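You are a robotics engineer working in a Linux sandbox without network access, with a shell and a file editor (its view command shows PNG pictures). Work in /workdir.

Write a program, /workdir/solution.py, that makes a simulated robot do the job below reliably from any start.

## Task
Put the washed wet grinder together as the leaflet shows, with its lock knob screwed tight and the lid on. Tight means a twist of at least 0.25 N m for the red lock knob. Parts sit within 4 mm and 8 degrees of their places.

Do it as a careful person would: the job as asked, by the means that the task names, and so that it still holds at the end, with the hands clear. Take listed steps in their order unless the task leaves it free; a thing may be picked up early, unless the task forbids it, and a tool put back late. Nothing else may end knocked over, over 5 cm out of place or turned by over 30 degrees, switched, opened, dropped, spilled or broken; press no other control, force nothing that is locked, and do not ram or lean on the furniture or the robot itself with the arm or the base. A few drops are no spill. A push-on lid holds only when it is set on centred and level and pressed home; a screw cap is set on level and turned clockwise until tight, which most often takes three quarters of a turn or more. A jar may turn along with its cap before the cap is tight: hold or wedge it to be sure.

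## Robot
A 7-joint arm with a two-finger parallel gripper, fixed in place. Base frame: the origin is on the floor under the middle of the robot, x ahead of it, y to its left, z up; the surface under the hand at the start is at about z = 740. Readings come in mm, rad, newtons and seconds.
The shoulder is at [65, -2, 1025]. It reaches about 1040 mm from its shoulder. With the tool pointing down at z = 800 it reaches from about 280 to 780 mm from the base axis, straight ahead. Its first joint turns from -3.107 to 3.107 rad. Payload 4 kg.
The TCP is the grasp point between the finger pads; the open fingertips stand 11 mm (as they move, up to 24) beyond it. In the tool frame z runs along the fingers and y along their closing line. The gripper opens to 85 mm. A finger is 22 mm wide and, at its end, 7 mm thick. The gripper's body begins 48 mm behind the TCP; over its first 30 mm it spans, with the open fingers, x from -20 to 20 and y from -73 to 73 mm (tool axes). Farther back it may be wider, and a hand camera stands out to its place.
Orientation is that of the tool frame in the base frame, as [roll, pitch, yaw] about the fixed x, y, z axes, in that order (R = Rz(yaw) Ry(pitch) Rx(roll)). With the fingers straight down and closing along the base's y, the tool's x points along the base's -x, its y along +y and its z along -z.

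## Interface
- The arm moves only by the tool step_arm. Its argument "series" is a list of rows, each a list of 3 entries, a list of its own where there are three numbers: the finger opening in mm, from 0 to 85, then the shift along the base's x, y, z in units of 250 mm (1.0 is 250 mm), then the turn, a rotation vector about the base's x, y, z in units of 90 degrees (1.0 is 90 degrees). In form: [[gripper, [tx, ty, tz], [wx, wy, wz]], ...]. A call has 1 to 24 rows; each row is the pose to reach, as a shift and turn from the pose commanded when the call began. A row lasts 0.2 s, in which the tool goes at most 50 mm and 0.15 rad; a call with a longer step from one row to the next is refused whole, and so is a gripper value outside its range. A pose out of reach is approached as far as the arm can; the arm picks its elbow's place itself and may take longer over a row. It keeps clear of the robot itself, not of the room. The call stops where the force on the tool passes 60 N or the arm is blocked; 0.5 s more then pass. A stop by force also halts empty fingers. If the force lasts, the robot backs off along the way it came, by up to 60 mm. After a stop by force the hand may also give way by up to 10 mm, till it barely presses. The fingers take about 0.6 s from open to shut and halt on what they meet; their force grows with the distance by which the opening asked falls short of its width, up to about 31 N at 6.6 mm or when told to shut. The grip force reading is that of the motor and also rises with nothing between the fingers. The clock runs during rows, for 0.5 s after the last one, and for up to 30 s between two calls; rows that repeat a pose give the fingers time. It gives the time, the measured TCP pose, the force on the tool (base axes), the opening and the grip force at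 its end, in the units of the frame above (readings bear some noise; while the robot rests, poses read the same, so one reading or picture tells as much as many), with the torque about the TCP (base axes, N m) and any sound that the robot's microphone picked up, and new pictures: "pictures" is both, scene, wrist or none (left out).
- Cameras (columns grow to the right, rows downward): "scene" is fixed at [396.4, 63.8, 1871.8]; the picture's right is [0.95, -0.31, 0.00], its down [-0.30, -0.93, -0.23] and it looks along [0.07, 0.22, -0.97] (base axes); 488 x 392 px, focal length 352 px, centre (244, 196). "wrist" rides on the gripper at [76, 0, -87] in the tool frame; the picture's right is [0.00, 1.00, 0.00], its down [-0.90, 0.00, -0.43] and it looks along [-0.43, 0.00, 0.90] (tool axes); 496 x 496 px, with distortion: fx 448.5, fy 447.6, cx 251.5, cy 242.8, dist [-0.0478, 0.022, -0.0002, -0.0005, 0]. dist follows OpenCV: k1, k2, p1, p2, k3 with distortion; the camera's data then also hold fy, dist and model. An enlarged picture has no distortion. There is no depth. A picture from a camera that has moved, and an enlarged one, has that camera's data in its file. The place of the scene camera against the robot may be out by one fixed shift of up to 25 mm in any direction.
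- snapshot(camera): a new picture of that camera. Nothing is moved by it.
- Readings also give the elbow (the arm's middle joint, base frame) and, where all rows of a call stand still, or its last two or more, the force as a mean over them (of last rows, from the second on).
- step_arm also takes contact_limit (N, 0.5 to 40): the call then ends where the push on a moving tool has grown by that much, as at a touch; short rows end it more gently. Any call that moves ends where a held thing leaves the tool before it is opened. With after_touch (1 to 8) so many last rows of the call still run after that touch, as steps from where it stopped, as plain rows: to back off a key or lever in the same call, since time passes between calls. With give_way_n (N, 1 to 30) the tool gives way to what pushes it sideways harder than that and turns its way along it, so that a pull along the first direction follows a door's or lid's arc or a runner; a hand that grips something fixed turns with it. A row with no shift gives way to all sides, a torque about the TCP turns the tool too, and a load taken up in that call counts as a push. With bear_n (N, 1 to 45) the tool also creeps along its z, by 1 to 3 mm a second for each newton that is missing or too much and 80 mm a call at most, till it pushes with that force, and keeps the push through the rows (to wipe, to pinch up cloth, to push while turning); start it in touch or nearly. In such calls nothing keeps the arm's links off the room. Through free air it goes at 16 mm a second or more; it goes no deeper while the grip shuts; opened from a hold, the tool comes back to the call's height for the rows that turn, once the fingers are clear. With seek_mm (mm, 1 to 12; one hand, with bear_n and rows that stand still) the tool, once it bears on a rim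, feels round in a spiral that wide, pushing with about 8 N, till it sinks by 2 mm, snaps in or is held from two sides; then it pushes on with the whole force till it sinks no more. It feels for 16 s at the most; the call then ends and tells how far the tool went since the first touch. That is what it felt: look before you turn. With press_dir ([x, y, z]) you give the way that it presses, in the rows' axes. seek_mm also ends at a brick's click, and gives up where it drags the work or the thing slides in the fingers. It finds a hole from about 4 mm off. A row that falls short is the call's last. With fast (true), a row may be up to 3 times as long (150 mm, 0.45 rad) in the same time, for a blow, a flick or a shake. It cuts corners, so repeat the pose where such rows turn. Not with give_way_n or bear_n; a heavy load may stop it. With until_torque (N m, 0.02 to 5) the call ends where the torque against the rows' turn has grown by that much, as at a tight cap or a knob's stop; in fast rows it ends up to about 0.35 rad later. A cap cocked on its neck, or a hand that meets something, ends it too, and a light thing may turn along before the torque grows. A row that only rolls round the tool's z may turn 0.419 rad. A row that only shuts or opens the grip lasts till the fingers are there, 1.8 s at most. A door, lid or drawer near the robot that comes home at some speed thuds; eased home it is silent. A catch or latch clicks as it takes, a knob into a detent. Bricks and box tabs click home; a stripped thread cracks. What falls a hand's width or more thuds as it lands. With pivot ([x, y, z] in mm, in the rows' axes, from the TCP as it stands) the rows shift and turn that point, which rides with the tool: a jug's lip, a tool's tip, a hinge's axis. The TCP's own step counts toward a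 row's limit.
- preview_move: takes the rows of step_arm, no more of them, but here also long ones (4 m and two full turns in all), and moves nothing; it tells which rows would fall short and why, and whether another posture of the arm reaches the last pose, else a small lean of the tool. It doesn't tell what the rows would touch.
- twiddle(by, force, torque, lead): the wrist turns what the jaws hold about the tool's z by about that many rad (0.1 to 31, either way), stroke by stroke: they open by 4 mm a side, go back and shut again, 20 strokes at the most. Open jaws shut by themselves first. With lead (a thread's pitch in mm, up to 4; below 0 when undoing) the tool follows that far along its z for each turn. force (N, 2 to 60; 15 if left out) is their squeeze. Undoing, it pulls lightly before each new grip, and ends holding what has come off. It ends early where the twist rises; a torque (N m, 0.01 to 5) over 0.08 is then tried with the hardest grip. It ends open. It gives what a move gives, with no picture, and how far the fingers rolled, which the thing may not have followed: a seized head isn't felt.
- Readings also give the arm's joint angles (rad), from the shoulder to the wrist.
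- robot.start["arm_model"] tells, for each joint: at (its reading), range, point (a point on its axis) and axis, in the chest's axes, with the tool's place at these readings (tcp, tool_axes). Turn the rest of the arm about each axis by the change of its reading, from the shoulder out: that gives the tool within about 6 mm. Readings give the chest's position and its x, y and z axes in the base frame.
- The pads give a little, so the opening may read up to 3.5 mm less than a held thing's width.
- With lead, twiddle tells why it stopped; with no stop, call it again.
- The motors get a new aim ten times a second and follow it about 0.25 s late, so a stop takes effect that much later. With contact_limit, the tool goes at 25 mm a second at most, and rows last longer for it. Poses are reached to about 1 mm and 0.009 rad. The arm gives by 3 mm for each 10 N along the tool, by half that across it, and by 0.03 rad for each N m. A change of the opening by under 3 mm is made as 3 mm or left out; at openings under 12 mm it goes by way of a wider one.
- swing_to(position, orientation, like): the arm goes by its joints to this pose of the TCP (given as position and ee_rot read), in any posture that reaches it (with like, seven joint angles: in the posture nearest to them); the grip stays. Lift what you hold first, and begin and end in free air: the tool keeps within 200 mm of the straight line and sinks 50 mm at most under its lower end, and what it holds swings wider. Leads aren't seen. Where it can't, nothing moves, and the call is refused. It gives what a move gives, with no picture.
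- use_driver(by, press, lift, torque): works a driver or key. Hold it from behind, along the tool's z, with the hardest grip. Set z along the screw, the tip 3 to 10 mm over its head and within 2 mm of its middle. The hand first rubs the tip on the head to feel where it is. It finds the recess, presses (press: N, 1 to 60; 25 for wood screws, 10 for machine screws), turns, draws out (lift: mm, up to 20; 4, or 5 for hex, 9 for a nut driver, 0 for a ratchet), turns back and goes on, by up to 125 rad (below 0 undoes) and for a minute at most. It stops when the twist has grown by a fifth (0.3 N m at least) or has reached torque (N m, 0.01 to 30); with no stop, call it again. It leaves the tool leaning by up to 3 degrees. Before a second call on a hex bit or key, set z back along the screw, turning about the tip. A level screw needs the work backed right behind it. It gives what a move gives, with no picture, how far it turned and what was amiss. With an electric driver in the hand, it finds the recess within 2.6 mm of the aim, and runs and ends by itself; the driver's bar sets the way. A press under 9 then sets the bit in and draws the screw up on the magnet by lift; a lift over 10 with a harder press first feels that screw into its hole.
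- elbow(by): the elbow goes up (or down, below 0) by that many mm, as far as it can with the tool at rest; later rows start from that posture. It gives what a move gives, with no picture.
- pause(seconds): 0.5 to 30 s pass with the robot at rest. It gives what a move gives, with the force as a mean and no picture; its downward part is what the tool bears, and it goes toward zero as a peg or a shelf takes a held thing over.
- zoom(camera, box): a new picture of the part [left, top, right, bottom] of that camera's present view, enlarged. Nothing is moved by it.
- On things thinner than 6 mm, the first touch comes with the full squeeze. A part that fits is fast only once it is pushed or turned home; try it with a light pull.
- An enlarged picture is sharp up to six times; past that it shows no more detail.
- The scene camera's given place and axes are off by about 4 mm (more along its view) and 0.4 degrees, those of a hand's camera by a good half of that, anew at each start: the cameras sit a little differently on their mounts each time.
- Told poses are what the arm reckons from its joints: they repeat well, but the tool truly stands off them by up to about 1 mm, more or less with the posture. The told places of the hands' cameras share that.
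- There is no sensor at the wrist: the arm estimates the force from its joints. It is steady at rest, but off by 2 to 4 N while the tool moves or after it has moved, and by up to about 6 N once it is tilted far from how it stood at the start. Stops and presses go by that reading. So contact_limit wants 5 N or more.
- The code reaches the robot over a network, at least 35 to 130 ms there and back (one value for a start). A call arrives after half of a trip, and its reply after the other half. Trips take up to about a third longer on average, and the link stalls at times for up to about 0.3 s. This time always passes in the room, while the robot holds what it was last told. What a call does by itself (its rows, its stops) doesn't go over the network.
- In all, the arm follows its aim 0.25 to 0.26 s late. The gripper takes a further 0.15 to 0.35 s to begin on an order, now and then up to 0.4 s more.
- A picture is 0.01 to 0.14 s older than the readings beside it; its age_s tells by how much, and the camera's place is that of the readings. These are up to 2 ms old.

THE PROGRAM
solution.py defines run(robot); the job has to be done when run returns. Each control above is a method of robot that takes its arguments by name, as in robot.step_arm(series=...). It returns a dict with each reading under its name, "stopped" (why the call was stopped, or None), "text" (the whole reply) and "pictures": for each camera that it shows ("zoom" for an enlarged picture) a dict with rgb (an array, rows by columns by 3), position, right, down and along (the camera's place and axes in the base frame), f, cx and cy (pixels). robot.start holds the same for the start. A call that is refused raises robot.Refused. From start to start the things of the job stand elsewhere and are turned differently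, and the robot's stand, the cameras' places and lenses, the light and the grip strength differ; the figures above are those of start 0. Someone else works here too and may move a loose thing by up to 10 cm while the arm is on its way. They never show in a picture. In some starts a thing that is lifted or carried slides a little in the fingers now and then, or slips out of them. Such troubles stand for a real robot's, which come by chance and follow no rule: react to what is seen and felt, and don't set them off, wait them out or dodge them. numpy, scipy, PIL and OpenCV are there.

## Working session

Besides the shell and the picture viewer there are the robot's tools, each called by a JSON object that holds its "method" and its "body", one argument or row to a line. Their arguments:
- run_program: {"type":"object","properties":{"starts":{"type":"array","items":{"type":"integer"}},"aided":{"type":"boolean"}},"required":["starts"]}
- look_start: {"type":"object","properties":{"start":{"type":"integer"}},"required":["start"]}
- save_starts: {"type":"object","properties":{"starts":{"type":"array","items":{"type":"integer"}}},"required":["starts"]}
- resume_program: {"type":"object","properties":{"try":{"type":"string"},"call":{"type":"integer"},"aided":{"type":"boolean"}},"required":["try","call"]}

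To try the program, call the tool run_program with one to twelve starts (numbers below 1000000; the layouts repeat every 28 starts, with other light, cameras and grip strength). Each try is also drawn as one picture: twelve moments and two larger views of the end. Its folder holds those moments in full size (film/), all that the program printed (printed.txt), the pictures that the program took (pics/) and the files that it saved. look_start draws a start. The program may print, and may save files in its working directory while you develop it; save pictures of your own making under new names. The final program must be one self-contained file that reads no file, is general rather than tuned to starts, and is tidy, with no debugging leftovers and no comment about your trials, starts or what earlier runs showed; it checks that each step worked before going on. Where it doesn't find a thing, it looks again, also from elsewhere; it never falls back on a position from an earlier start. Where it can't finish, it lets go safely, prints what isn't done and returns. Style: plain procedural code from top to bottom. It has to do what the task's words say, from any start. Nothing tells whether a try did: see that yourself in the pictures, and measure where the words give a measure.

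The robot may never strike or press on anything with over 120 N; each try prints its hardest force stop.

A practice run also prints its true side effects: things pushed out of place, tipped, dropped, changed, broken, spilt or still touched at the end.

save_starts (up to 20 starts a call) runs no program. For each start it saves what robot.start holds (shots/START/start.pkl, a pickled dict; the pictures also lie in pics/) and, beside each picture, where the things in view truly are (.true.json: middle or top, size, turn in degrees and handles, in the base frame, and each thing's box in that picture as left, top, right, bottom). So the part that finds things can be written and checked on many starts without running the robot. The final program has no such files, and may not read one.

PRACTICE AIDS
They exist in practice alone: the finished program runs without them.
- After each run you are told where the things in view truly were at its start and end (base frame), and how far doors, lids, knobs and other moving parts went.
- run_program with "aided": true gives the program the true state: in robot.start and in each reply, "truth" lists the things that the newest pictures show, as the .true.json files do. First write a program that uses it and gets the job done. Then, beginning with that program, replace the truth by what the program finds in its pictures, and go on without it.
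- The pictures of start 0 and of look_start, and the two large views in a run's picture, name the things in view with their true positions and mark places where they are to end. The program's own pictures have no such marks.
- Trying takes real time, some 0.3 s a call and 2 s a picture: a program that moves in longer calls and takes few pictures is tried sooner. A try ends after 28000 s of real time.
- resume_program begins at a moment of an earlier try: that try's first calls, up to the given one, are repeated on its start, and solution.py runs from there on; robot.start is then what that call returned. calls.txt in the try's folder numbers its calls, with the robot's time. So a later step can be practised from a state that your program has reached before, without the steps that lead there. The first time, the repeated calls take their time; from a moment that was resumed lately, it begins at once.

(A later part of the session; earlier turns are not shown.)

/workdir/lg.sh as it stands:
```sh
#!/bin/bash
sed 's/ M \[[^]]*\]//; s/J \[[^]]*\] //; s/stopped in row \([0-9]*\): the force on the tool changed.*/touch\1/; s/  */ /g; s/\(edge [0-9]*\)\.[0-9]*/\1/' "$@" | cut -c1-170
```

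{"method": "run_program", "body": {
  "starts": [109,105,111,9,115,114],
  "aided": true
}}

```text
start 109: the program ran to its end; ended at 210 s after 117 calls; force stops 0; side effects: none; picture: runs/030_start109/film.png
truly, at the start (base frame, mm): grinder base middle [535.0, 44.0, 859.0], turned -81.0 degrees; black drive coupling middle [382.0, -264.0, 751.0], turned -91.0 degrees; grinder drum middle [444.0, 390.0, 806.0], turned -88.0 degrees; green washer middle [381.0, -334.0, 749.0], turned -91.0 degrees; roller cradle middle [686.0, -338.0, 761.0], turned -91.0 degrees; black sleeve middle [467.0, -260.0, 754.0], turned -91.0 degrees; coil spring middle [466.0, -325.0, 755.0], turned -91.0 degrees; brass collar middle [494.0, -475.0, 748.0], turned -91.0 degrees; clear drum lid middle [688.0, 397.0, 783.0], turned -88.0 degrees; roller stone middle [567.0, -281.0, 784.0], turned -91.0 degrees; orange wiper middle [401.0, -399.0, 777.0], turned -91.0 degrees; roller stone middle [566.0, -401.0, 784.0], turned -91.0 degrees; orange wiper middle [400.0, -469.0, 777.0], turned -91.0 degrees; red lock knob middle [604.0, -475.0, 756.0], turned -91.0 degrees
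truly, at the end (base frame, mm): grinder base middle [535.0, 44.0, 859.0], turned -81.0 degrees; grinder drum middle [528.0, 91.0, 889.0], turned -140.0 degrees; green washer middle [527.0, 91.0, 878.0], turned -35.0 degrees; roller cradle middle [686.0, -338.0, 761.0], turned -91.0 degrees; black sleeve middle [467.0, -260.0, 754.0], turned -91.0 degrees; coil spring middle [466.0, -325.0, 755.0], turned -91.0 degrees; brass collar middle [494.0, -475.0, 748.0], turned -91.0 degrees; clear drum lid middle [688.0, 397.0, 783.0], turned -88.0 degrees; roller stone middle [567.0, -281.0, 784.0], turned -91.0 degrees; orange wiper middle [401.0, -399.0, 777.0], turned -91.0 degrees; roller stone middle [566.0, -401.0, 784.0], turned -91.0 degrees; orange wiper middle [400.0, -469.0, 777.0], turned -91.0 degrees; red lock knob middle [604.0, -475.0, 756.0], turned -91.0 degrees
The grinder is put together, with its knob tight and its lid on.

start 105: the program ran to its end; ended at 226 s after 125 calls; force stops 0; side effects: none; picture: runs/030_start105/film.png
truly, at the start (base frame, mm): grinder base middle [449.0, -271.0, 859.0], turned -126.0 degrees; black drive coupling middle [170.0, -402.0, 751.0], turned -135.0 degrees; grinder drum middle [695.0, 34.0, 806.0], turned -136.0 degrees; green washer middle [121.0, -451.0, 749.0], turned -135.0 degrees; roller cradle middle [337.0, -666.0, 761.0], turned -135.0 degrees; black sleeve middle [234.0, -458.0, 754.0], turned -135.0 degrees; coil spring middle [188.0, -504.0, 755.0], turned -135.0 degrees; brass collar middle [104.0, -632.0, 748.0], turned -135.0 degrees; clear drum lid middle [864.0, -142.0, 783.0], turned -136.0 degrees; roller stone middle [291.0, -543.0, 784.0], turned -135.0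 degrees; orange wiper middle [90.0, -512.0, 777.0], turned -135.0 degrees; roller stone middle [207.0, -628.0, 784.0], turned -135.0 degrees; orange wiper middle [41.0, -562.0, 777.0], turned -135.0 degrees; red lock knob middle [183.0, -708.0, 756.0], turned -135.0 degrees
truly, at the end (base frame, mm): grinder base middle [449.0, -271.0, 859.0], turned -126.0 degrees; grinder drum middle [477.0, -232.0, 889.0], turned 173.0 degrees; green washer middle [476.0, -232.0, 878.0], turned -88.0 degrees; roller cradle middle [337.0, -666.0, 761.0], turned -135.0 degrees; black sleeve middle [234.0, -458.0, 754.0], turned -135.0 degrees; coil spring middle [188.0, -504.0, 755.0], turned -135.0 degrees; brass collar middle [104.0, -632.0, 748.0], turned -135.0 degrees; clear drum lid middle [864.0, -142.0, 783.0], turned -136.0 degrees; roller stone middle [291.0, -543.0, 784.0], turned -135.0 degrees; orange wiper middle [90.0, -512.0, 777.0], turned -135.0 degrees; roller stone middle [207.0, -628.0, 784.0], turned -135.0 degrees; orange wiper middle [41.0, -562.0, 777.0], turned -135.0 degrees; red lock knob middle [183.0, -708.0, 756.0], turned -135.0 degrees
The grinder is put together, with its knob tight and its lid on.

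start 111: the program ran to its end; ended at 308 s after 185 calls; force stops 0; side effects: none; picture: runs/030_start111/film.png
truly, at the start (base frame, mm): grinder base middle [429.0, 314.0, 859.0], turned -35.0 degrees; black drive coupling middle [530.0, 14.0, 751.0], turned -45.0 degrees; grinder drum middle [84.0, 526.0, 806.0], turned -46.0 degrees; green washer middle [580.0, -35.0, 749.0], turned -45.0 degrees; roller cradle middle [795.0, 180.0, 761.0], turned -45.0 degrees; black sleeve middle [587.0, 78.0, 754.0], turned -45.0 degrees; coil spring middle [633.0, 32.0, 755.0], turned -45.0 degrees; brass collar middle [760.0, -53.0, 748.0], turned -45.0 degrees; clear drum lid middle [261.0, 694.0, 783.0], turned -46.0 degrees; roller stone middle [672.0, 135.0, 784.0], turned -45.0 degrees; orange wiper middle [641.0, -66.0, 777.0], turned -45.0 degrees; roller stone middle [757.0, 50.0, 784.0], turned -45.0 degrees; orange wiper middle [690.0, -116.0, 777.0], turned -45.0 degrees; red lock knob middle [837.0, 26.0, 756.0], turned -45.0 degrees
truly, at the end (base frame, mm): grinder base middle [429.0, 314.0, 859.0], turned -35.0 degrees; grinder drum middle [389.0, 341.0, 889.0], turned -95.0 degrees; green washer middle [389.0, 342.0, 878.0], turned 7.0 degrees; roller cradle middle [795.0, 180.0, 761.0], turned -45.0 degrees; black sleeve middle [587.0, 78.0, 754.0], turned -45.0 degrees; coil spring middle [633.0, 32.0, 755.0], turned -45.0 degrees; brass collar middle [760.0, -53.0, 748.0], turned -45.0 degrees; clear drum lid middle [261.0, 694.0, 783.0], turned -46.0 degrees; roller stone middle [672.0, 135.0, 784.0], turned -45.0 degrees; orange wiper middle [641.0, -66.0, 777.0], turned -45.0 degrees; roller stone middle [757.0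, 50.0, 784.0], turned -45.0 degrees; orange wiper middle [690.0, -116.0, 777.0], turned -45.0 degrees; red lock knob middle [837.0, 26.0, 756.0], turned -45.0 degrees
The washer, attempt 1: it is not seen in its place.
The washer, attempt 2: the fingers did not close on it.
The washer, attempt 3: the fingers did not close on it.
The washer, attempt 4: the fingers did not close on it.
The washer, attempt 5: the fingers did not close on it.
The washer, attempt 6: the fingers did not close on it.
Stopped: the washer could not be put in. Not done: washer.

start 9: the program ran to its end; ended at 237 s after 140 calls; force stops 0; side effects: none; picture: runs/030_start9/film.png
truly, at the start (base frame, mm): grinder base middle [360.0, 417.0, 859.0], turned -62.0 degrees; black drive coupling middle [495.0, 120.0, 751.0], turned -45.0 degrees; grinder drum middle [52.0, 641.0, 806.0], turned -45.0 degrees; green washer middle [544.0, 71.0, 749.0], turned -45.0 degrees; roller cradle middle [760.0, 286.0, 761.0], turned -45.0 degrees; black sleeve middle [552.0, 184.0, 754.0], turned -45.0 degrees; coil spring middle [598.0, 138.0, 755.0], turned -45.0 degrees; brass collar middle [725.0, 53.0, 748.0], turned -45.0 degrees; clear drum lid middle [223.0, 814.0, 783.0], turned -45.0 degrees; roller stone middle [637.0, 241.0, 784.0], turned -45.0 degrees; orange wiper middle [605.0, 40.0, 777.0], turned -45.0 degrees; roller stone middle [722.0, 156.0, 784.0], turned -45.0 degrees; orange wiper middle [655.0, -10.0, 777.0], turned -45.0 degrees; red lock knob middle [801.0, 132.0, 756.0], turned -45.0 degrees
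truly, at the end (base frame, mm): grinder base middle [360.0, 417.0, 859.0], turned -62.0 degrees; grinder drum middle [338.0, 460.0, 889.0], turned -120.0 degrees; green washer middle [337.0, 461.0, 878.0], turned -25.0 degrees; roller cradle middle [760.0, 286.0, 761.0], turned -45.0 degrees; black sleeve middle [552.0, 184.0, 754.0], turned -45.0 degrees; coil spring middle [598.0, 138.0, 755.0], turned -45.0 degrees; brass collar middle [725.0, 53.0, 748.0], turned -45.0 degrees; clear drum lid middle [223.0, 815.0, 783.0], turned -45.0 degrees; roller stone middle [637.0, 241.0, 784.0], turned -45.0 degrees; orange wiper middle [605.0, 40.0, 777.0], turned -45.0 degrees; roller stone middle [722.0, 156.0, 784.0], turned -45.0 degrees; orange wiper middle [655.0, -10.0, 777.0], turned -45.0 degrees; red lock knob middle [801.0, 132.0, 756.0], turned -45.0 degrees
The grinder is put together, with its knob tight and its lid on.

start 115: the program ran to its end; ended at 294 s after 173 calls; force stops 0; side effects: none; picture: runs/030_start115/film.png
truly, at the start (base frame, mm): grinder base middle [648.0, 27.0, 859.0], turned -86.0 degrees; black drive coupling middle [485.0, -265.0, 751.0], turned -90.0 degrees; grinder drum middle [548.0, 413.0, 806.0], turned -92.0 degrees; green washer middle [485.0, -335.0, 749.0], turned -90.0 degrees; roller cradle middle [790.0, -335.0, 761.0], turned -90.0 degrees; black sleeve middle [570.0, -260.0, 754.0], turned -90.0 degrees; coil spring middle [570.0, -325.0, 755.0], turned -90.0 degrees; brass collar middle [600.0, -475.0, 748.0], turned -90.0 degrees; clear drum lid middle [792.0, 404.0, 783.0], turned -92.0 degrees; roller stone middle [671.0, -280.0, 784.0], turned -90.0 degrees; orange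 wiper middle [506.0, -400.0, 777.0], turned -90.0 degrees; roller stone middle [671.0, -400.0, 784.0], turned -90.0 degrees; orange wiper middle [506.0, -470.0, 777.0], turned -90.0 degrees; red lock knob middle [710.0, -473.0, 756.0], turned -90.0 degrees
truly, at the end (base frame, mm): grinder base middle [648.0, 27.0, 859.0], turned -86.0 degrees; grinder drum middle [644.0, 75.0, 889.0], turned -144.0 degrees; green washer middle [644.0, 76.0, 878.0], turned -47.0 degrees; roller cradle middle [790.0, -335.0, 761.0], turned -90.0 degrees; black sleeve middle [570.0, -260.0, 754.0], turned -90.0 degrees; brass collar middle [600.0, -475.0, 748.0], turned -90.0 degrees; clear drum lid middle [793.0, 405.0, 783.0], turned -92.0 degrees; roller stone middle [671.0, -400.0, 784.0], turned -90.0 degrees; orange wiper middle [506.0, -470.0, 777.0], turned -90.0 degrees; red lock knob middle [710.0, -473.0, 756.0], turned -90.0 degrees
The drum, attempt 1: it would not go in.
The grinder is put together, with its knob tight and its lid on.

start 114: the program ran to its end; ended at 181 s after 94 calls; force stops 0; side effects: none; picture: runs/030_start114/film.png
truly, at the start (base frame, mm): grinder base middle [272.0, 486.0, 859.0], turned -50.0 degrees; black drive coupling middle [387.0, 159.0, 751.0], turned -44.0 degrees; grinder drum middle [-9.0, 691.0, 806.0], turned -47.0 degrees; green washer middle [437.0, 111.0, 749.0], turned -44.0 degrees; roller cradle middle [648.0, 331.0, 761.0], turned -44.0 degrees; black sleeve middle [442.0, 224.0, 754.0], turned -44.0 degrees; coil spring middle [489.0, 179.0, 755.0], turned -44.0 degrees; brass collar middle [618.0, 97.0, 748.0], turned -44.0 degrees; clear drum lid middle [169.0, 858.0, 783.0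], turned -47.0 degrees; roller stone middle [526.0, 283.0, 784.0], turned -44.0 degrees; orange wiper middle [499.0, 81.0, 777.0], turned -44.0 degrees; roller stone middle [612.0, 200.0, 784.0], turned -44.0 degrees; orange wiper middle [549.0, 33.0, 777.0], turned -44.0 degrees; red lock knob middle [692.0, 178.0, 756.0], turned -44.0 degrees
truly, at the end (base frame, mm): grinder base middle [272.0, 486.0, 859.0], turned -50.0 degrees; black drive coupling middle [242.0, 523.0, 833.0], turned -51.0 degrees; grinder drum middle [-6.0, 630.0, 813.0], turned -58.0 degrees; green washer middle [437.0, 111.0, 749.0], turned -44.0 degrees; roller cradle middle [648.0, 331.0, 761.0], turned -44.0 degrees; black sleeve middle [442.0, 224.0, 754.0], turned -44.0 degrees; coil spring middle [489.0, 179.0, 755.0], turned -44.0 degrees; brass collar middle [618.0, 97.0, 748.0], turned -44.0 degrees; clear drum lid middle [188.0, 853.0, 783.0], turned -43.0 degrees; roller stone middle [526.0, 283.0, 784.0], turned -44.0 degrees; orange wiper middle [499.0, 81.0, 777.0], turned -44.0 degrees; roller stone middle [612.0, 200.0, 784.0], turned -44.0 degrees; orange wiper middle [549.0, 33.0, 777.0], turned -44.0 degrees; red lock knob middle [692.0, 178.0, 756.0], turned -44.0 degrees; blue tray middle [103.0, 767.0, 746.0], turned -44.0 degrees
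The drum, attempt 1: the arm was held up on its way.
The drum, attempt 2: the arm was held up on its way.
The drum, attempt 3: the arm was held up on its way.
The drum, attempt 4: the arm was held up on its way.
The drum, attempt 5: the arm was held up on its way.
The drum, attempt 6: it is not seen in the fingers.
Stopped: the drum could not be put in. Not done: drum, washer.
```

```bash
cd /workdir && for s in 109 114 115; do echo "--- $s"; grep -v "^found" runs/030_start$s/log.txt | sed -n '/== drum/,/== washer/p' | ./lg.sh | head -60; done
```

```text
--- 109
== drum 96.8
 cand drum [444.2 389. 745. ] -0 1.54 -0.00
 fit 16 [444.2 389.2 744.6] yaw -88.3 tilt 0.0 share 0.97 moved [-0.2 -0. -0.1 0. 0. -0. ]
 shut t116 [374.8, 468.3, 825.3] F [-2.9, 1.4, 0.5] g 5.6 22.7 j3/7 [-13. -28.] 
 tipped t119 [426.8, 415.4, 920.9] F [-5.1, 1.8, -0.4] g 5.2 22.2 j3/7 [-43. 6.] 
 lifted t121 [418.9, 428.8, 966.9] F [-0.1, 1.0, -16.4] g 5.2 22.5 j3/7 [-42. 1.] 
TRUE drum ([478.0, 370.0, 899.0], -89.0, 29)
 fit 17 [ 524.4 90.9 1014.4] yaw -97.2 tilt 16.0 share 0.86 moved [-0. -2.3 -0. 0.2 -0. -0. ]
 fit 17 [ 524.3 91.8 1009.5] yaw -97.2 tilt 16.4 share 0.86 moved [ 0.4 -2.5 -5. 0.8 0.3 0. ]
 over [ 522.8 77.3 1062. ] 16.0 t129 [545.0, 171.0, 1108.5] F [-1.6, 1.5, -17.9] g 8.1 23.1 j3/7 [-30. -31.] 
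TRUE drum ([524.0, 78.0, 1059.0], -143.0, 17)
 in [527.2 90.9 971.7] 0.4 t136 [549.9, 193.7, 990.6] F [0.1, -1.5, -15.2] g 10.8 22.4 j3/7 [-23. -46.] 
TRUE drum ([527.0, 92.0, 964.0], -142.0, 4)
TRUE drum ([527.0, 90.0, 890.0], -142.0, 1)
 low 846.1 t146 [549.8, 193.2, 913.7] F [-0.5, -0.2, -14.7] g 8.1 23.2 j3/7 [-20. -51.] touch6
 fit 19 [527.5 90.1 827.8] yaw -80.7 tilt 0.3 share 0.78 moved [ 0.6 0.1 0.8 0.2 -0.2 0. ]
 fit 19 [527.4 89.9 827.9] yaw -80.7 tilt 0.5 share 0.79 moved [ 0.8 -0. 0.9 -0. -0.5 -0. ]
CHECK drum share 0.78 [ 0.6 0.1 0.8 0.2 -0.2 0. ] colour 0.58
 KEY 0.8 [-1.9, 1.0, -1.0]
TRUE drum ([528.0, 91.0, 889.0], -140.0, 0)
TRUE drum ([528.0, 91.0, 889.0], -140.0, 0)
== washer 164.2
--- 114
== drum 95.9
 cand drum [ -8.8 691.3 743.9] 0 1.57 -0.01
 fit 15 [ -9.3 691.1 744.4] yaw -47.1 tilt 0.0 share 0.96 moved [-0.2 -0.5 -0.1 0. 0. 0. ]
 shut t114 [-114.5, 687.4, 824.2] F [-1.8, -0.3, 1.0] g 5.0 28.4 j3/7 [-36. -27.] 
 tipped t117 [-41.8, 695.1, 920.8] F [-5.6, 0.0, -1.4] g 5.0 28.4 j3/7 [-55. -5.] 
STOP t119 [-57.1, 691.3, 922.9] F [-2.4, -1.4, -10.3] g 5.0 28.4 j3/7 [-53. -9.] stopped in row 4: the arm was blocked; the commanded pose is now the measured one 
 lifted t119 [-57.1, 691.3, 922.9] F [-2.4, -1.4, -10.3] g 5.0 28.4 j3/7 [-53. -9.] stopped in row 4: the arm was blocked; the commanded pose is now the measured one 
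TRUE drum ([24.0, 689.0, 853.0], -52.0, 31)
STOP t121 [-61.7, 653.5, 930.6] F [0.3, 0.9, -14.0] g 5.0 28.8 j3/7 [-58. -14.] stopped in row 6: the arm was blocked; the commanded pose is now the measured one 
ELBOW t124 [-62.3, 653.6, 929.7] F [-1.3, 0.1, -13.3] g 5.0 28.1 j3/7 [-6. 4.] 
STOP t126 [-67.8, 617.2, 935.7] F [-3.4, -0.3, -15.8] g 5.0 27.9 j3/7 [-10. -1.] stopped in row 6: the arm was blocked; the commanded pose is now the measured one 
ELBOW t127 [-66.5, 617.6, 937.0] F [-5.0, -0.1, -16.1] g 5.0 28.1 j3/7 [-10. -1.] 
MISHAP the arm was held up on its way t127 [-66.5, 617.6, 937.0] F [-5.0, -0.1, -16.1] g 5.0 28.1 j3/7 [-10. -1.] 
TRUE drum ([11.0, 601.0, 865.0], -53.0, 39)
STOP t128 [-69.0, 583.4, 960.6] F [-2.8, 0.4, -16.6] g 6.3 30.4 j3/7 [-10. -7.] stopped in row 7: the arm was blocked; the commanded pose is now the measured one 
ELBOW t129 [-68.4, 582.7, 960.5] F [-0.4, -0.3, -16.6] g 7.3 29.2 j3/7 [-10. -7.] 
MISS [ 42.8 221.3 -178.7 -3.9 50.6 42.8] 1
ELBOW t133 [-70.3, 530.7, 1152.2] F [-1.6, 0.7, -17.1] g 6.3 30.0 j3/7 [-48. -28.] 
MISHAP the arm was held up on its way t133 [-70.3, 530.7, 1152.2] F [-1.6, 0.7, -17.1] g 6.3 30.0 j3/7 [-48. -28.] 
TRUE drum ([5.0, 515.0, 1077.0], -50.0, 42)
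MISS [212.4 76.6 126.9 -10.5 21.3 -14.5] 0
ELBOW t135 [-67.7, 531.0, 1164.8] F [0.0, 1.0, -16.4] g 5.9 29.1 j3/7 [-47. -29.] 
STOP t140 [-80.4, 680.0, 903.6] F [-4.5, 0.5, -8.4] g 4.0 27.6 j3/7 [-41. -10.] stopped in row 17: the arm was blocked; the commanded pose is now the measured one 
ELBOW t142 [-77.1, 679.8, 903.1] F [-4.6, 0.1, -8.3] g 4.0 27.3 j3/7 [-41. -10.] 
MISHAP the arm was held up on its way t142 [-77.1, 679.8, 903.1] F [-4.6, 0.1, -8.3] g 4.0 27.3 j3/7 [-41. -10.] 
TRUE drum ([13.0, 679.0, 843.0], -51.0, 23)
STOP t144 [-79.4, 634.4, 919.8] F [-1.1, 1.6, -12.1] g 5.9 28.9 j3/7 [-40. -12.] stopped in row 6: the arm was blocked; the commanded pose is now the measured one 
ELBOW t146 [-79.0, 633.6, 919.1] F [-0.6, 1.4, -12.1] g 5.9 28.8 j3/7 [-40. -12.] 
STOP t148 [-80.0, 592.6, 935.2] F [-1.2, -1.1, -17.8] g 6.9 29.3 j3/7 [-39. -15.] stopped in row 6: the arm was blocked; the commanded pose is now the measured one 
ELBOW t150 [-79.5, 594.5, 942.8] F [0.1, -0.6, -16.4] g 6.3 28.4 j3/7 [-39. -15.] 
MISHAP the arm was held up on its way t150 [-79.5, 594.5, 942.8] F [0.1, -0.6, -16.4] g 6.3 28.4 j3/7 [-39. -15.] 
TRUE drum ([2.0, 576.0, 873.0], -54.0, 34)
MISS [204.9 73.5 123.2 -2.7 20.5 -9.3] 0
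ELBOW t154 [-78.9, 526.3, 1149.1] F [-0.1, -0.5, -16.7] g 6.3 29.4 j3/7 [-48. -26.] 
MISS [204.9 75.7 127.5 -2.7 20. -9.3] 0
ELBOW t156 [-79.6, 526.1, 1152.5] F [-0.5, -0.3, -17.6] g 6.3 28.6 j3/7 [-45. -25.] 
MISHAP the arm was held up on its way t156 [-79.6, 526.1, 1152.5] F [-0.5, -0.3, -17.6] g 6.3 28.6 j3/7 [-45. -25.] 
TRUE drum ([1.0, 508.0, 1082.0], -54.0, 34)
 fit 16 [ 240.5 520.5 1017.2] yaw -57.5 tilt 15.6 share 0.11 moved [-0.8 0.3 -0. -0. -0.1 0. ]
 fit 16 [ 239.6 522.9 1018. ] yaw -57.5 tilt 15.2 share 0.33 moved [-3.4 0.8 0.1 2.8 -0.6 -0. ]
SLID [-3.4 0.8 0.1 2.8 -0.6 -0. ]
MISHAP it is not seen in the fingers t163 [203.0, 594.3, 1109.5] F [-2.5, -0.5, -17.3] g 5.9 29.0 j3/7 [-28. -53.] 
TRUE drum ([253.0, 513.0, 1057.0], -111.0, 18)
UNFINISHED the drum could not be put in
STOP t169 [-77.2, 675.7, 916.8] F [-3.1, -0.4, -11.9] g 4.0 27.8 j3/7 [-43. -10.] stopped in row 24: the arm was blocked; the commanded pose is now the measured one 
ELBOW t171 [-76.2, 675.7, 917.1] F [-1.6, -0.9, -11.9] g 4.0 26.9 j3/7 [-43. -10.] 
STOP t173 [-80.2, 636.4, 925.8] F [-2.8, -0.2, -13.2] g 5.0 27.1 j3/7 [-42. -12.] stopped in row 6: the arm was blocked; the commanded pose is now the measured one 
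ELBOW t175 [-78.8, 635.8, 923.4] F [-3.3, -0.2, -13.5] g 4.0 26.8 j3/7 [-18. -3.] 
--- 115
== drum 96.8
 cand drum [547.3 411.9 744. ] -0 1.61 -0.01
 fit 16 [547.6 412.5 744.5] yaw -92.0 tilt 0.0 share 0.94 moved [-0.6 0.3 -0.1 0. 0. -0. ]
 shut t115 [485.1, 495.6, 824.9] F [-3.9, 0.4, 0.1] g 2.7 39.5 j3/7 [-22. -27.] 
 tipped t118 [532.8, 441.3, 919.5] F [-4.3, 3.3, -5.9] g 2.7 39.2 j3/7 [-46. -1.] 
 lifted t120 [525.6, 454.1, 966.2] F [0.0, 0.2, -18.8] g 2.7 39.5 j3/7 [-44. -5.] 
TRUE drum ([585.0, 391.0, 903.0], -89.0, 26)
 fit 17 [ 644.4 77.2 1013.2] yaw -103.4 tilt 16.3 share 0.31 moved [-2.2 0.3 -0. -0.1 0. 0. ]
 fit 17 [ 647.3 68.8 1006.2] yaw -103.4 tilt 17.2 share 0.77 moved [ 7. 5. -4.6 1.8 0.9 -0. ]
SLID [ 7. 5. -4.6 1.8 0.9 -0. ]
 over [ 642.5 55. 1053.5] 17.2 t128 [668.5, 152.4, 1106.3] F [-0.3, 1.7, -15.2] g 2.7 39.3 j3/7 [-35. -38.] 
TRUE drum ([646.0, 57.0, 1063.0], -142.0, 14)
 in [643.8 75.4 971. ] 0.2 t136 [672.5, 183.7, 991.4] F [0.1, 1.8, -17.8] g 3.1 40.2 j3/7 [-28. -45.] 
TRUE drum ([648.0, 80.0, 978.0], -141.0, 4)
 CAUGHT 881 [1 2] [0.9 2.3] z 883.1 [-1.5, -3.8, -17.3]
 CAUGHT 881 [1 3] [0.9 2.3] z 880.2 [-1.7, -1.5, -16.4]
 CAUGHT 881 [0 2] [0.9 2.3] z 875.6 [-1.6, -1.4, -15.2]
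 CAUGHT 881 [0 3] [0.9 2.3] z 875.5 [0.4, 0.9, -13.3]
 CAUGHT 881 [2 2] [0.9 2.3] z 875.7 [-0.7, 0.2, -12.9]
 CAUGHT 881 [1 1] [0.9 2.3] z 877.0 [1.9, 1.0, -16.0]
 CAUGHT 881 [2 3] [0.9 2.3] z 877.3 [-0.7, -2.4, -13.9]
 CAUGHT 881 [0 1] [0.9 2.3] z 875.7 [-0.3, -0.4, -15.8]
 CAUGHT 881 [1 4] [0.9 2.3] z 879.7 [-2.4, -2.1, -16.5]
 CAUGHT 881 [2 1] [0.9 2.3] z 875.3 [-3.4, -3.4, -12.4]
 CAUGHT 881 [-1 2] [0.9 2.3] z 875.8 [-0.8, -1.5, -14.3]
 CAUGHT 881 [0 4] [0.9 2.3] z 878.2 [-1.9, -2.7, -13.7]
 CAUGHT 881 [-1 3] [0.9 2.3] z 877.6 [-1.0, -2.5, -13.5]
MISHAP it would not go in t192 [671.8, 182.5, 943.6] F [-0.7, -1.6, -17.5] g 3.1 39.5 j3/7 [-23. -45.] 
TRUE drum ([646.0, 79.0, 934.0], -142.0, 6)
 fit 18 [ 643.6 76.5 1011.6] yaw -103.2 tilt 17.2 share 0.76 moved [ 0.2 -0.6 -0.1 -0.1 0. -0. ]
 fit 18 [ 643.6 76.9 1009.8] yaw -103.2 tilt 17.4 share 0.75 moved [ 0.4 -0.8 -1.9 0.2 0.2 0. ]
 over [ 640.4 62.3 1058.9] 17.2 t202 [667.4, 159.8, 1111.8] F [1.5, 1.9, -18.7] g 2.7 39.7 j3/7 [-33. -37.] 
TRUE drum ([645.0, 64.0, 1068.0], -142.0, 14)
 in [643.8 74.8 970.7] 0.3 t211 [673.2, 183.2, 990.8] F [-0.5, -0.8, -14.6] g 3.1 39.8 j3/7 [-25. -45.] 
TRUE drum ([648.0, 80.0, 978.0], -141.0, 4)
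 CAUGHT 881 [1 3] [1. 2.6] z 888.1 [-3.1, -2.3, -15.9]
 CAUGHT 881 [1 2] [1. 2.6] z 877.0 [-2.3, -1.6, -15.4]
TRUE drum ([645.0, 79.0, 933.0], -143.0, 6)
 low 877.0 t227 [674.3, 182.0, 941.2] F [-1.2, -4.1, -12.1] g 3.6 40.1 j3/7 [-23. -47.] touch3
 fit 20 [643.5 74.7 826.4] yaw -85.4 tilt 1.0 share 0.83 moved [ 0.4 -0.2 0.1 1.1 0.3 0. ]
 fit 20 [643.5 74.7 826.4] yaw -85.4 tilt 1.0 share 0.84 moved [ 0.4 -0.2 0.1 1.1 0.3 0. ]
CHECK drum share 0.83 [ 0.4 -0.2 0.1 1.1 0.3 0. ] colour 0.49
 KEY 0.5 [0.7, 2.3, 2.2]
TRUE drum ([644.0, 75.0, 889.0], -144.0, 0)
TRUE drum ([644.0, 75.0, 889.0], -144.0, 0)
== washer 247.0
```

```bash
cd /workdir && for s in 111; do echo "--- $s"; grep -v "^found" runs/030_start$s/log.txt | sed -n '/== drum/,$p' | ./lg.sh | head -50; done
```

```text
--- 111
== drum 101.6
 cand drum [ 83.3 524.5 750.8] -0 1.43 -0.03
 fit 16 [ 83.4 523.2 747.4] yaw -46.2 tilt 0.0 share 0.99 moved [ 1. -0.9 0.3 0. 0. 0. ]
 shut t120 [-21.1, 535.1, 828.1] F [-2.8, -2.9, -0.1] g 5.6 22.9 j3/7 [-32. -44.] 
 tipped t123 [54.2, 530.8, 923.4] F [-4.1, -2.7, -3.9] g 5.2 22.5 j3/7 [-61. -9.] 
 lifted t125 [36.3, 535.9, 971.2] F [-1.9, 1.9, -18.3] g 5.6 22.7 j3/7 [-64. -14.] 
TRUE drum ([120.0, 531.0, 900.0], -48.0, 29)
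 fit 17 [ 383.7 338. 1013.9] yaw -50.8 tilt 16.3 share 0.83 moved [-1.3 -4.1 -0.1 -0.8 0.1 0. ]
 fit 17 [ 383.4 338.1 1013.2] yaw -50.8 tilt 16.0 share 0.87 moved [-1.4 -4.3 -0.8 -0.5 -0.1 -0. ]
 over [ 393.4 328. 1061.4] 16.3 t133 [342.4, 408.4, 1107.7] F [1.0, -1.0, -18.9] g 8.8 23.2 j3/7 [-57. -29.] 
TRUE drum ([394.0, 330.0, 1054.0], -99.0, 18)
 in [388.6 338.2 971.6] 0.8 t141 [330.8, 424.7, 990.8] F [4.4, -3.1, -15.7] g 12.0 21.6 j3/7 [-45. -47.] 
TRUE drum ([389.0, 338.0, 958.0], -97.0, 5)
TRUE drum ([389.0, 340.0, 890.0], -96.0, 2)
 low 850.6 t149 [327.9, 426.8, 918.3] F [0.5, 1.9, -16.1] g 8.0 22.7 j3/7 [-41. -53.] touch5
 fit 19 [387.9 338.3 829. ] yaw -34.7 tilt 0.9 share 0.63 moved [ 0.3 -0.8 1.8 0.5 -0.6 -0. ]
 fit 19 [387.8 339.7 833.4] yaw -34.7 tilt 0.1 share 0.80 moved [-0.6 0.2 6.1 0.1 0.1 0. ]
CHECK drum share 0.80 [-0.6 0.2 6.1 0.1 0.1 0. ] colour 0.49
 KEY -0.1 [-0.7, -0.7, -0.4]
TRUE drum ([389.0, 341.0, 889.0], -95.0, 0)
TRUE drum ([389.0, 341.0, 889.0], -95.0, 0)
== washer 168.4
 cand washer [576.9 -34.6 744.3] 0 1.61 -0.01
 fit 21 [577.1 -34.7 744.2] yaw -0.0 tilt 0.0 share 0.49 moved [ 0.3 -0.1 0.1 0. -0. -0. ]
 shut t184 [569.2, -34.9, 771.2] F [-1.7, -0.5, 0.8] g 34.8 24.1 j3/7 [ -4. -29.] 
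 shaft 22 [388.2 339.1 979.3] share 0.77
 fit 24 [392.2 296. 993.5] yaw 59.0 tilt 0.4 share 0.59 moved [ 0.9 0. -0.5 0.1 0. -0. ]
 fit 24 [ 392.2 295.8 1001.1] yaw 59.0 tilt 0.2 share 0.96 moved [ 0.7 -0.1 7.1 -0.4 -0.3 0. ]
SLID [ 0.7 -0.1 7.1 -0.4 -0.3 0. ]
 low 880.0 t205 [383.1, 332.0, 899.9] F [-0.9, -1.4, 1.7] g 34.8 23.1 j3/7 [-38. -16.] touch4
 fit 26 [388.1 339.2 878.5] yaw -34.7 tilt 0.5 share 0.84 moved [-0.3 -0. 5.2 -0.5 0.3 -0. ]
 fit 26 [388.1 339.2 878.8] yaw -34.7 tilt 0.9 share 0.83 moved [-0.3 -0. 5.5 -0.9 0.4 0. ]
CHECK washer share 0.84 [-0.3 -0. 5.2 -0.5 0.3 -0. ] colour 0.78
 fit 28 [388.3 339.2 879.5] yaw -34.7 tilt 0.1 share 0.86 moved [-0.2 0.2 6.2 0. -0. 0. ]
 fit 28 [388.3 339.3 879.7] yaw -34.7 tilt 0.1 share 0.86 moved [-0.2 0.2 6.4 0. 0. -0. ]
CHECK washer share 0.86 [-0.2 0.2 6.2 0. -0. 0. ] colour 0.78
MISHAP it is not seen in its place t215 [416.3, 299.6, 1011.5] F [1.1, -0.8, -2.0] g 84.8 0.1 j3/7 [-50. 5.] 
TRUE washer ([390.0, 341.0, 878.0], 16.0, 0)
 fit 30 [388.3 339.3 879. ] yaw -34.7 tilt 0.2 share 0.87 moved [-0.2 0.2 5.7 0.1 -0. -0. ]
 fit 30 [388.3 339.3 879.2] yaw -34.7 tilt 0.1 share 0.86 moved [-0.2 0.2 5.9 0.1 -0. 0. ]
CHECK washer share 0.87 [-0.2 0.2 5.7 0.1 -0. -0. ] colour 0.78
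 shut t232 [382.4, 335.2, 909.7] F [-4.2, -1.4, 8.0] g 12.8 23.8 j3/7 [-36. -30.] 
MISHAP the fingers did not close on it t232 [382.4, 335.2, 909.7] F [-4.2, -1.4, 8.0] g 12.8 23.8 j3/7 [-36. -30.] 
TRUE washer ([390.0, 342.0, 878.0], 15.0, 0)
 fit 32 [387.5 340.6 875.2] yaw -34.7 tilt 0.4 share 0.59 moved [-1.6 0.8 1.9 -0.4 -0.1 -0. ]
 fit 32 [388.1 340.3 879.7] yaw -34.7 tilt 0.4 share 0.82 moved [-1. 0.9 6.4 0.3 0.3 0. ]
CHECK washer share 0.82 [-1. 0.9 6.4 0.3 0.3 0. ] colour 0.78
 shut t249 [382.9, 335.4, 909.7] F [-1.3, -1.4, 3.3] g 12.8 23.6 j3/7 [-35. -28.] 
MISHAP the fingers did not close on it t249 [382.9, 335.4, 909.7] F [-1.3, -1.4, 3.3] g 12.8 23.6 j3/7 [-35. -28.] 
TRUE washer ([390.0, 341.0, 878.0], 11.0, 0)
```

```bash
cd /workdir && grep -H calibrate runs/02[3-9]_start*/log.txt runs/030_start*/log.txt | cut -c1-140; cat src/c_fit.py
```

```text
runs/025_start107/log.txt:calibrate [ 1.2 -4.3  1.5 -0.  -0.1 -0. ] 0.9385466
runs/025_start9/log.txt:calibrate [ 0.2  0.4 -0.4 -0.   0.   0.1] 0.9164363
runs/026_start105/log.txt:calibrate [-0.1 -1.7 -2.2  0.  -0.   0. ] 0.92353374
runs/026_start109/log.txt:calibrate [-0.1  0.1 -1.4  0.   0.   0.1] 0.93447804
runs/026_start111/log.txt:calibrate [ 1.4  0.2  1.2 -0.   0.  -0. ] 0.72494537
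runs/026_start112/log.txt:calibrate [-1.  -2.2 -2.   0.  -0.1 -0.1] 0.8801523
runs/026_start113/log.txt:calibrate [ 1.2 -1.9  4.7  0.  -0.1 -0.1] 0.94257647
runs/026_start114/log.txt:calibrate [ 1.3  0.1  2.9  0.   0.  -0. ] 0.9621511
runs/026_start115/log.txt:calibrate [-0.9 -0.1 -6.1  0.  -0.   0. ] 0.9594121
runs/026_start9/log.txt:calibrate [ 0.2  0.4 -0.4 -0.   0.   0.1] 0.9213859
runs/030_start105/log.txt:calibrate [-0.1 -1.7 -2.2  0.  -0.   0. ] 0.92357
runs/030_start109/log.txt:calibrate [-0.1  0.1 -1.4  0.   0.   0.1] 0.93432295
runs/030_start111/log.txt:calibrate [ 1.4  0.2  1.2 -0.   0.  -0. ] 0.72494537
runs/030_start114/log.txt:calibrate [ 1.3  0.1  2.9  0.   0.  -0. ] 0.9620991
runs/030_start115/log.txt:calibrate [-0.9 -0.1 -6.1  0.  -0.   0. ] 0.9593722
runs/030_start9/log.txt:calibrate [ 0.2  0.4 -0.4 -0.   0.   0.1] 0.92146045
# ---------------------------------------------------------------- fitting shapes to pictures

def make_view(picture, correction=None, opening=None):
    """A picture with its camera's pose; for the wrist camera also the pose of the tool."""
    camera = np.eye(4)
    axes = np.stack([picture[k] for k in ("right", "down", "along")], 1)
    camera[:3, :3] = Rotation.from_matrix(axes).as_matrix()
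    camera[:3, 3] = picture["position"]
    rgb = picture["rgb"].astype(np.float32)
    view = dict(camera=camera, rgb=rgb, log=np.log(rgb + 14), hiders=[], cast=np.zeros(2),
                focal=np.array([picture["f"], picture.get("fy", picture["f"])]),
                centre=np.array([picture["cx"], picture["cy"]]) - 0.5,
                dist=picture.get("dist", np.zeros(5)))
    if correction is not None:
        view["tool"] = camera @ inv(CAMERA_IN_TOOL)
        view["camera"] = camera @ correction
        view["hiders"] = [placed(view["tool"], s) for s in finger_solids(opening)]
    return view


def project(view, points):
    local = apply(inv(view["camera"]), points)
    depth = np.maximum(local[..., 2], 1e-3)
    x, y = local[..., 0] / depth, local[..., 1] / depth
    k1, k2, p1, p2, k3 = view["dist"]
    r2 = np.minimum(x * x + y * y, 1.5)
    gain = 1 + r2 * (k1 + r2 * (k2 + r2 * k3))
    bent = np.stack([x * gain + 2 * p1 * x * y + p2 * (r2 + 2 * x * x),
                     y * gain + 2 * p2 * x * y + p1 * (r2 + 2 * y * y)], -1)
    return bent * view["focal"] + view["centre"]


def in_picture(view, pixels, margin=2):
    h, w = view["rgb"].shape[:2]
    return ((pixels >= margin) & (pixels <= np.array([w, h]) - 1 - margin)).all(-1)


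def sample(image, pixels):
    pixels = np.clip(pixels, -9, 9999).astype(np.float32)
    return cv2.remap(image, pixels[..., 0], pixels[..., 1], cv2.INTER_LINEAR, borderMode=cv2.BORDER_REPLICATE)


def inside(points, solids, margin):
    return np.any([(points @ solid[:, :3].T <= solid[:, 3] + margin).all(1) for solid in solids], 0)


def hidden(points, eye, solids):
    """Which of the points a solid hides from the eye."""
    out = np.zeros(len(points), bool)
    for solid in solids:
        room = solid[:, 3] - 0.12 - points @ solid[:, :3].T
        rate = (eye - points) @ solid[:, :3].T
        t = room / np.where(np.abs(rate) < 1e-9, 1e-9, rate)
        enter = np.maximum(np.where(rate < -1e-9, t, 0).max(1), 0)
        leave = np.minimum(np.where(rate >= -1e-9, t, 1).min(1), 1)
        out |= leave > enter
    return out


def outline(form, T, view):
    """The shape's edge points that the view shows, with their tangents, in the shape's frame."""
    eye = apply(inv(T), view["camera"][:3, 3])
    points, tangents = [form["points"]], [form["tangents"]]
    for a, b, radius in form["rods"]:
        length = np.linalg.norm(b - a)
        axis = (b - a) / length
        out = eye - a - axis * ((eye - a) @ axis)
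        far = np.linalg.norm(out)
        if far > 1.3 * radius:
            c = radius / far
            n = max(2, int(length / form["gap"]))
            line = a + np.outer((np.arange(n) + 0.5) / n, b - a)
            for side in (-1, 1):
                points.append(line + radius / far * (c * out + side * np.sqrt(1 - c * c) * np.cross(axis, out)))
                tangents.append(np.tile(axis, (n, 1)))
    points, tangents = np.vstack(points), np.vstack(tangents)
    world = apply(T, points)
    seen = in_picture(view, project(view, world), 4) & ~hidden(points, eye, form["solids"])
    seen &= ~hidden(world, view["camera"][:3, 3], view["hiders"])
    return points[seen], tangents[seen]


def edge_profiles(form, T, view, reach, blur):
    """For each visible edge point: how strong an edge the picture has at each distance across it."""
    points, tangents = outline(form, T, view)
    if len(points) < 6:
        return None
    world = apply(T, points)
    pixels = project(view, world)
    along = project(view, apply(T, points + 0.1 * tangents)) - pixels
    along /= np.linalg.norm(along, axis=1)[:, None] + 1e-12
    across = along[:, ::-1] * [-1, 1]
    pixel = np.median(apply(inv(view["camera"]), world)[:, 2]) / view["focal"][0]
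    blur = max(0.9, blur / pixel)
    n = int(reach / pixel + 3 * blur + 2)
    offsets = np.arange(-n, n + 1.0)
    line = pixels[:, None] + offsets[None, :, None] * across[:, None]
    spread = max(1.5, min(5.0, 0.5 * form["gap"] / pixel))
    profile = np.mean([sample(view["log"], line + s * spread * along[:, None]) for s in np.linspace(-1, 1, 5)], 0)
    x = np.arange(-int(3 * blur), int(3 * blur) + 1)
    kernel = x * np.exp(-0.5 * (x / blur) ** 2)
    contrast = np.linalg.norm(cv2.filter2D(profile, -1, (kernel / kernel[x > 0].sum())[None]), axis=2)
    contrast *= in_picture(view, line, 1)
    rates = [((project(view, apply(T @ nudge(0.01 * e), points)) - pixels) * across).sum(1) for e in np.eye(6)]
    return dict(contrast=contrast, offsets=offsets * pixel, rates=np.stack(rates, 1) * pixel / 0.01, pixel=pixel)


def nearest_edges(found, reach):
    """The distance to the most likely edge at each point, and a weight between 0 and 1."""
    c, offsets = found["contrast"], found["offsets"]
    peak = (c[:, 1:-1] >= c[:, :-2]) & (c[:, 1:-1] > c[:, 2:])
    strength = c[:, 1:-1] ** 2 / (c[:, 1:-1] ** 2 + 0.1 ** 2) * peak
    liking = (strength + 0.4 * np.minimum(c[:, 1:-1], 1) * peak) * np.exp(-0.5 * (offsets[1:-1] / reach) ** 2)
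    rows, k = np.arange(len(c)), liking.argmax(1)
    a, b, d = c[rows, k], c[rows, k + 1], c[rows, k + 2]
    fine = np.clip(0.5 * (a - d) / np.minimum(a - 2 * b + d, -1e-9), -0.5, 0.5)
    return offsets[k + 1] + fine * found["pixel"], strength[rows, k]


def best_step(form, T, views, spans):
    """Tries a grid of steps within the spans and gives the one that lays the most points on edges."""
    found = [edge_profiles(form, T, v, 1, 0.1) for v in views]
    if not any(found):
        return np.zeros(6)
    travel = np.asarray(spans) * np.sqrt(np.mean(np.vstack([f["rates"] for f in found if f]) ** 2, 0))
    coarse = 0.3
    while np.prod(2 * np.ceil(travel / coarse) + 1) > 6000:
        coarse *= 1.15
    axes = [np.linspace(-s, s, 2 * int(np.ceil(t / coarse)) + 1) for s, t in zip(spans, travel)]
    steps = np.stack(np.meshgrid(*axes), -1).reshape(-1, 6)
    total = np.zeros(len(steps))
    for view in views:
        f = edge_profiles(form, T, view, 1.6 * np.linalg.norm(travel), 0.4 * coarse)
        if f:
            strength = f["contrast"] / (f["contrast"] + 0.15)
            k = np.round((steps @ f["rates"].T - f["offsets"][0]) / f["pixel"]).astype(int)
            total += strength[np.arange(len(strength)), np.clip(k, 0, strength.shape[1] - 1)].sum(1)
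    return steps[np.argmax(total)]


def fit(form, T, views, doubt, spans=None, reach=1.2):
    """Moves the shape onto the pictures' edges; doubt says how unsure each of the six numbers of T is.

    Gives the pose and the share of the shape's visible edge that the pictures bear out.
    """
    start, share = T, 0.0
    if spans is not None:
        T = T @ nudge(best_step(form, T, views, spans))
    stiffness = np.diag(1 / np.maximum(doubt, 1e-3) ** 2)
    for width in reach * np.array([1, 0.7, 0.5, 0.35, 0.25, 0.25]):
        rates, errors, weights, widths = [], [], [], []
        for view in views:
            f = edge_profiles(form, T, view, 2.5 * width, 0.2 * width)
            if f:
                near = max(width, 1.2 * f["pixel"])
                error, weight = nearest_edges(f, near)
                rates.append(f["rates"])
                errors.append(error)
                weights.append(weight)
                widths.append(np.full(len(error), near))
        if not rates:
            return T, 0.0
        rates, errors, weights, widths = np.vstack(rates), *map(np.concatenate, (errors, weights, widths))
        step, gone = np.zeros(6), step_of(inv(start) @ T)
        for _ in range(4):
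            agree = weights / (1 + ((errors - rates @ step) / (0.7 * widths)) ** 2) ** 2
            weighted = rates.T * agree / (1.5 * widths) ** 2
            step = np.linalg.solve(weighted @ rates + stiffness, weighted @ errors - stiffness @ gone)
        T = T @ nudge(step)
        share = np.mean(weights * (np.abs(errors - rates @ step) < 1.2 * widths))
    return T, share


def calibrate(views, opening):
    """The correction to the wrist camera's told place that puts the fingers where they are seen."""
    for view in views:
        view["hiders"] = []
    tool = views[0]["tool"]
    seen, share = fit(finger_shape(opening), tool, views, [3, 3, 3, 0.1, 0.1, 0.1], [5, 5, 5, 0, 0, 0], 0.8)
    return inv(CAMERA_IN_TOOL) @ inv(seen) @ tool @ CAMERA_IN_TOOL, share
```

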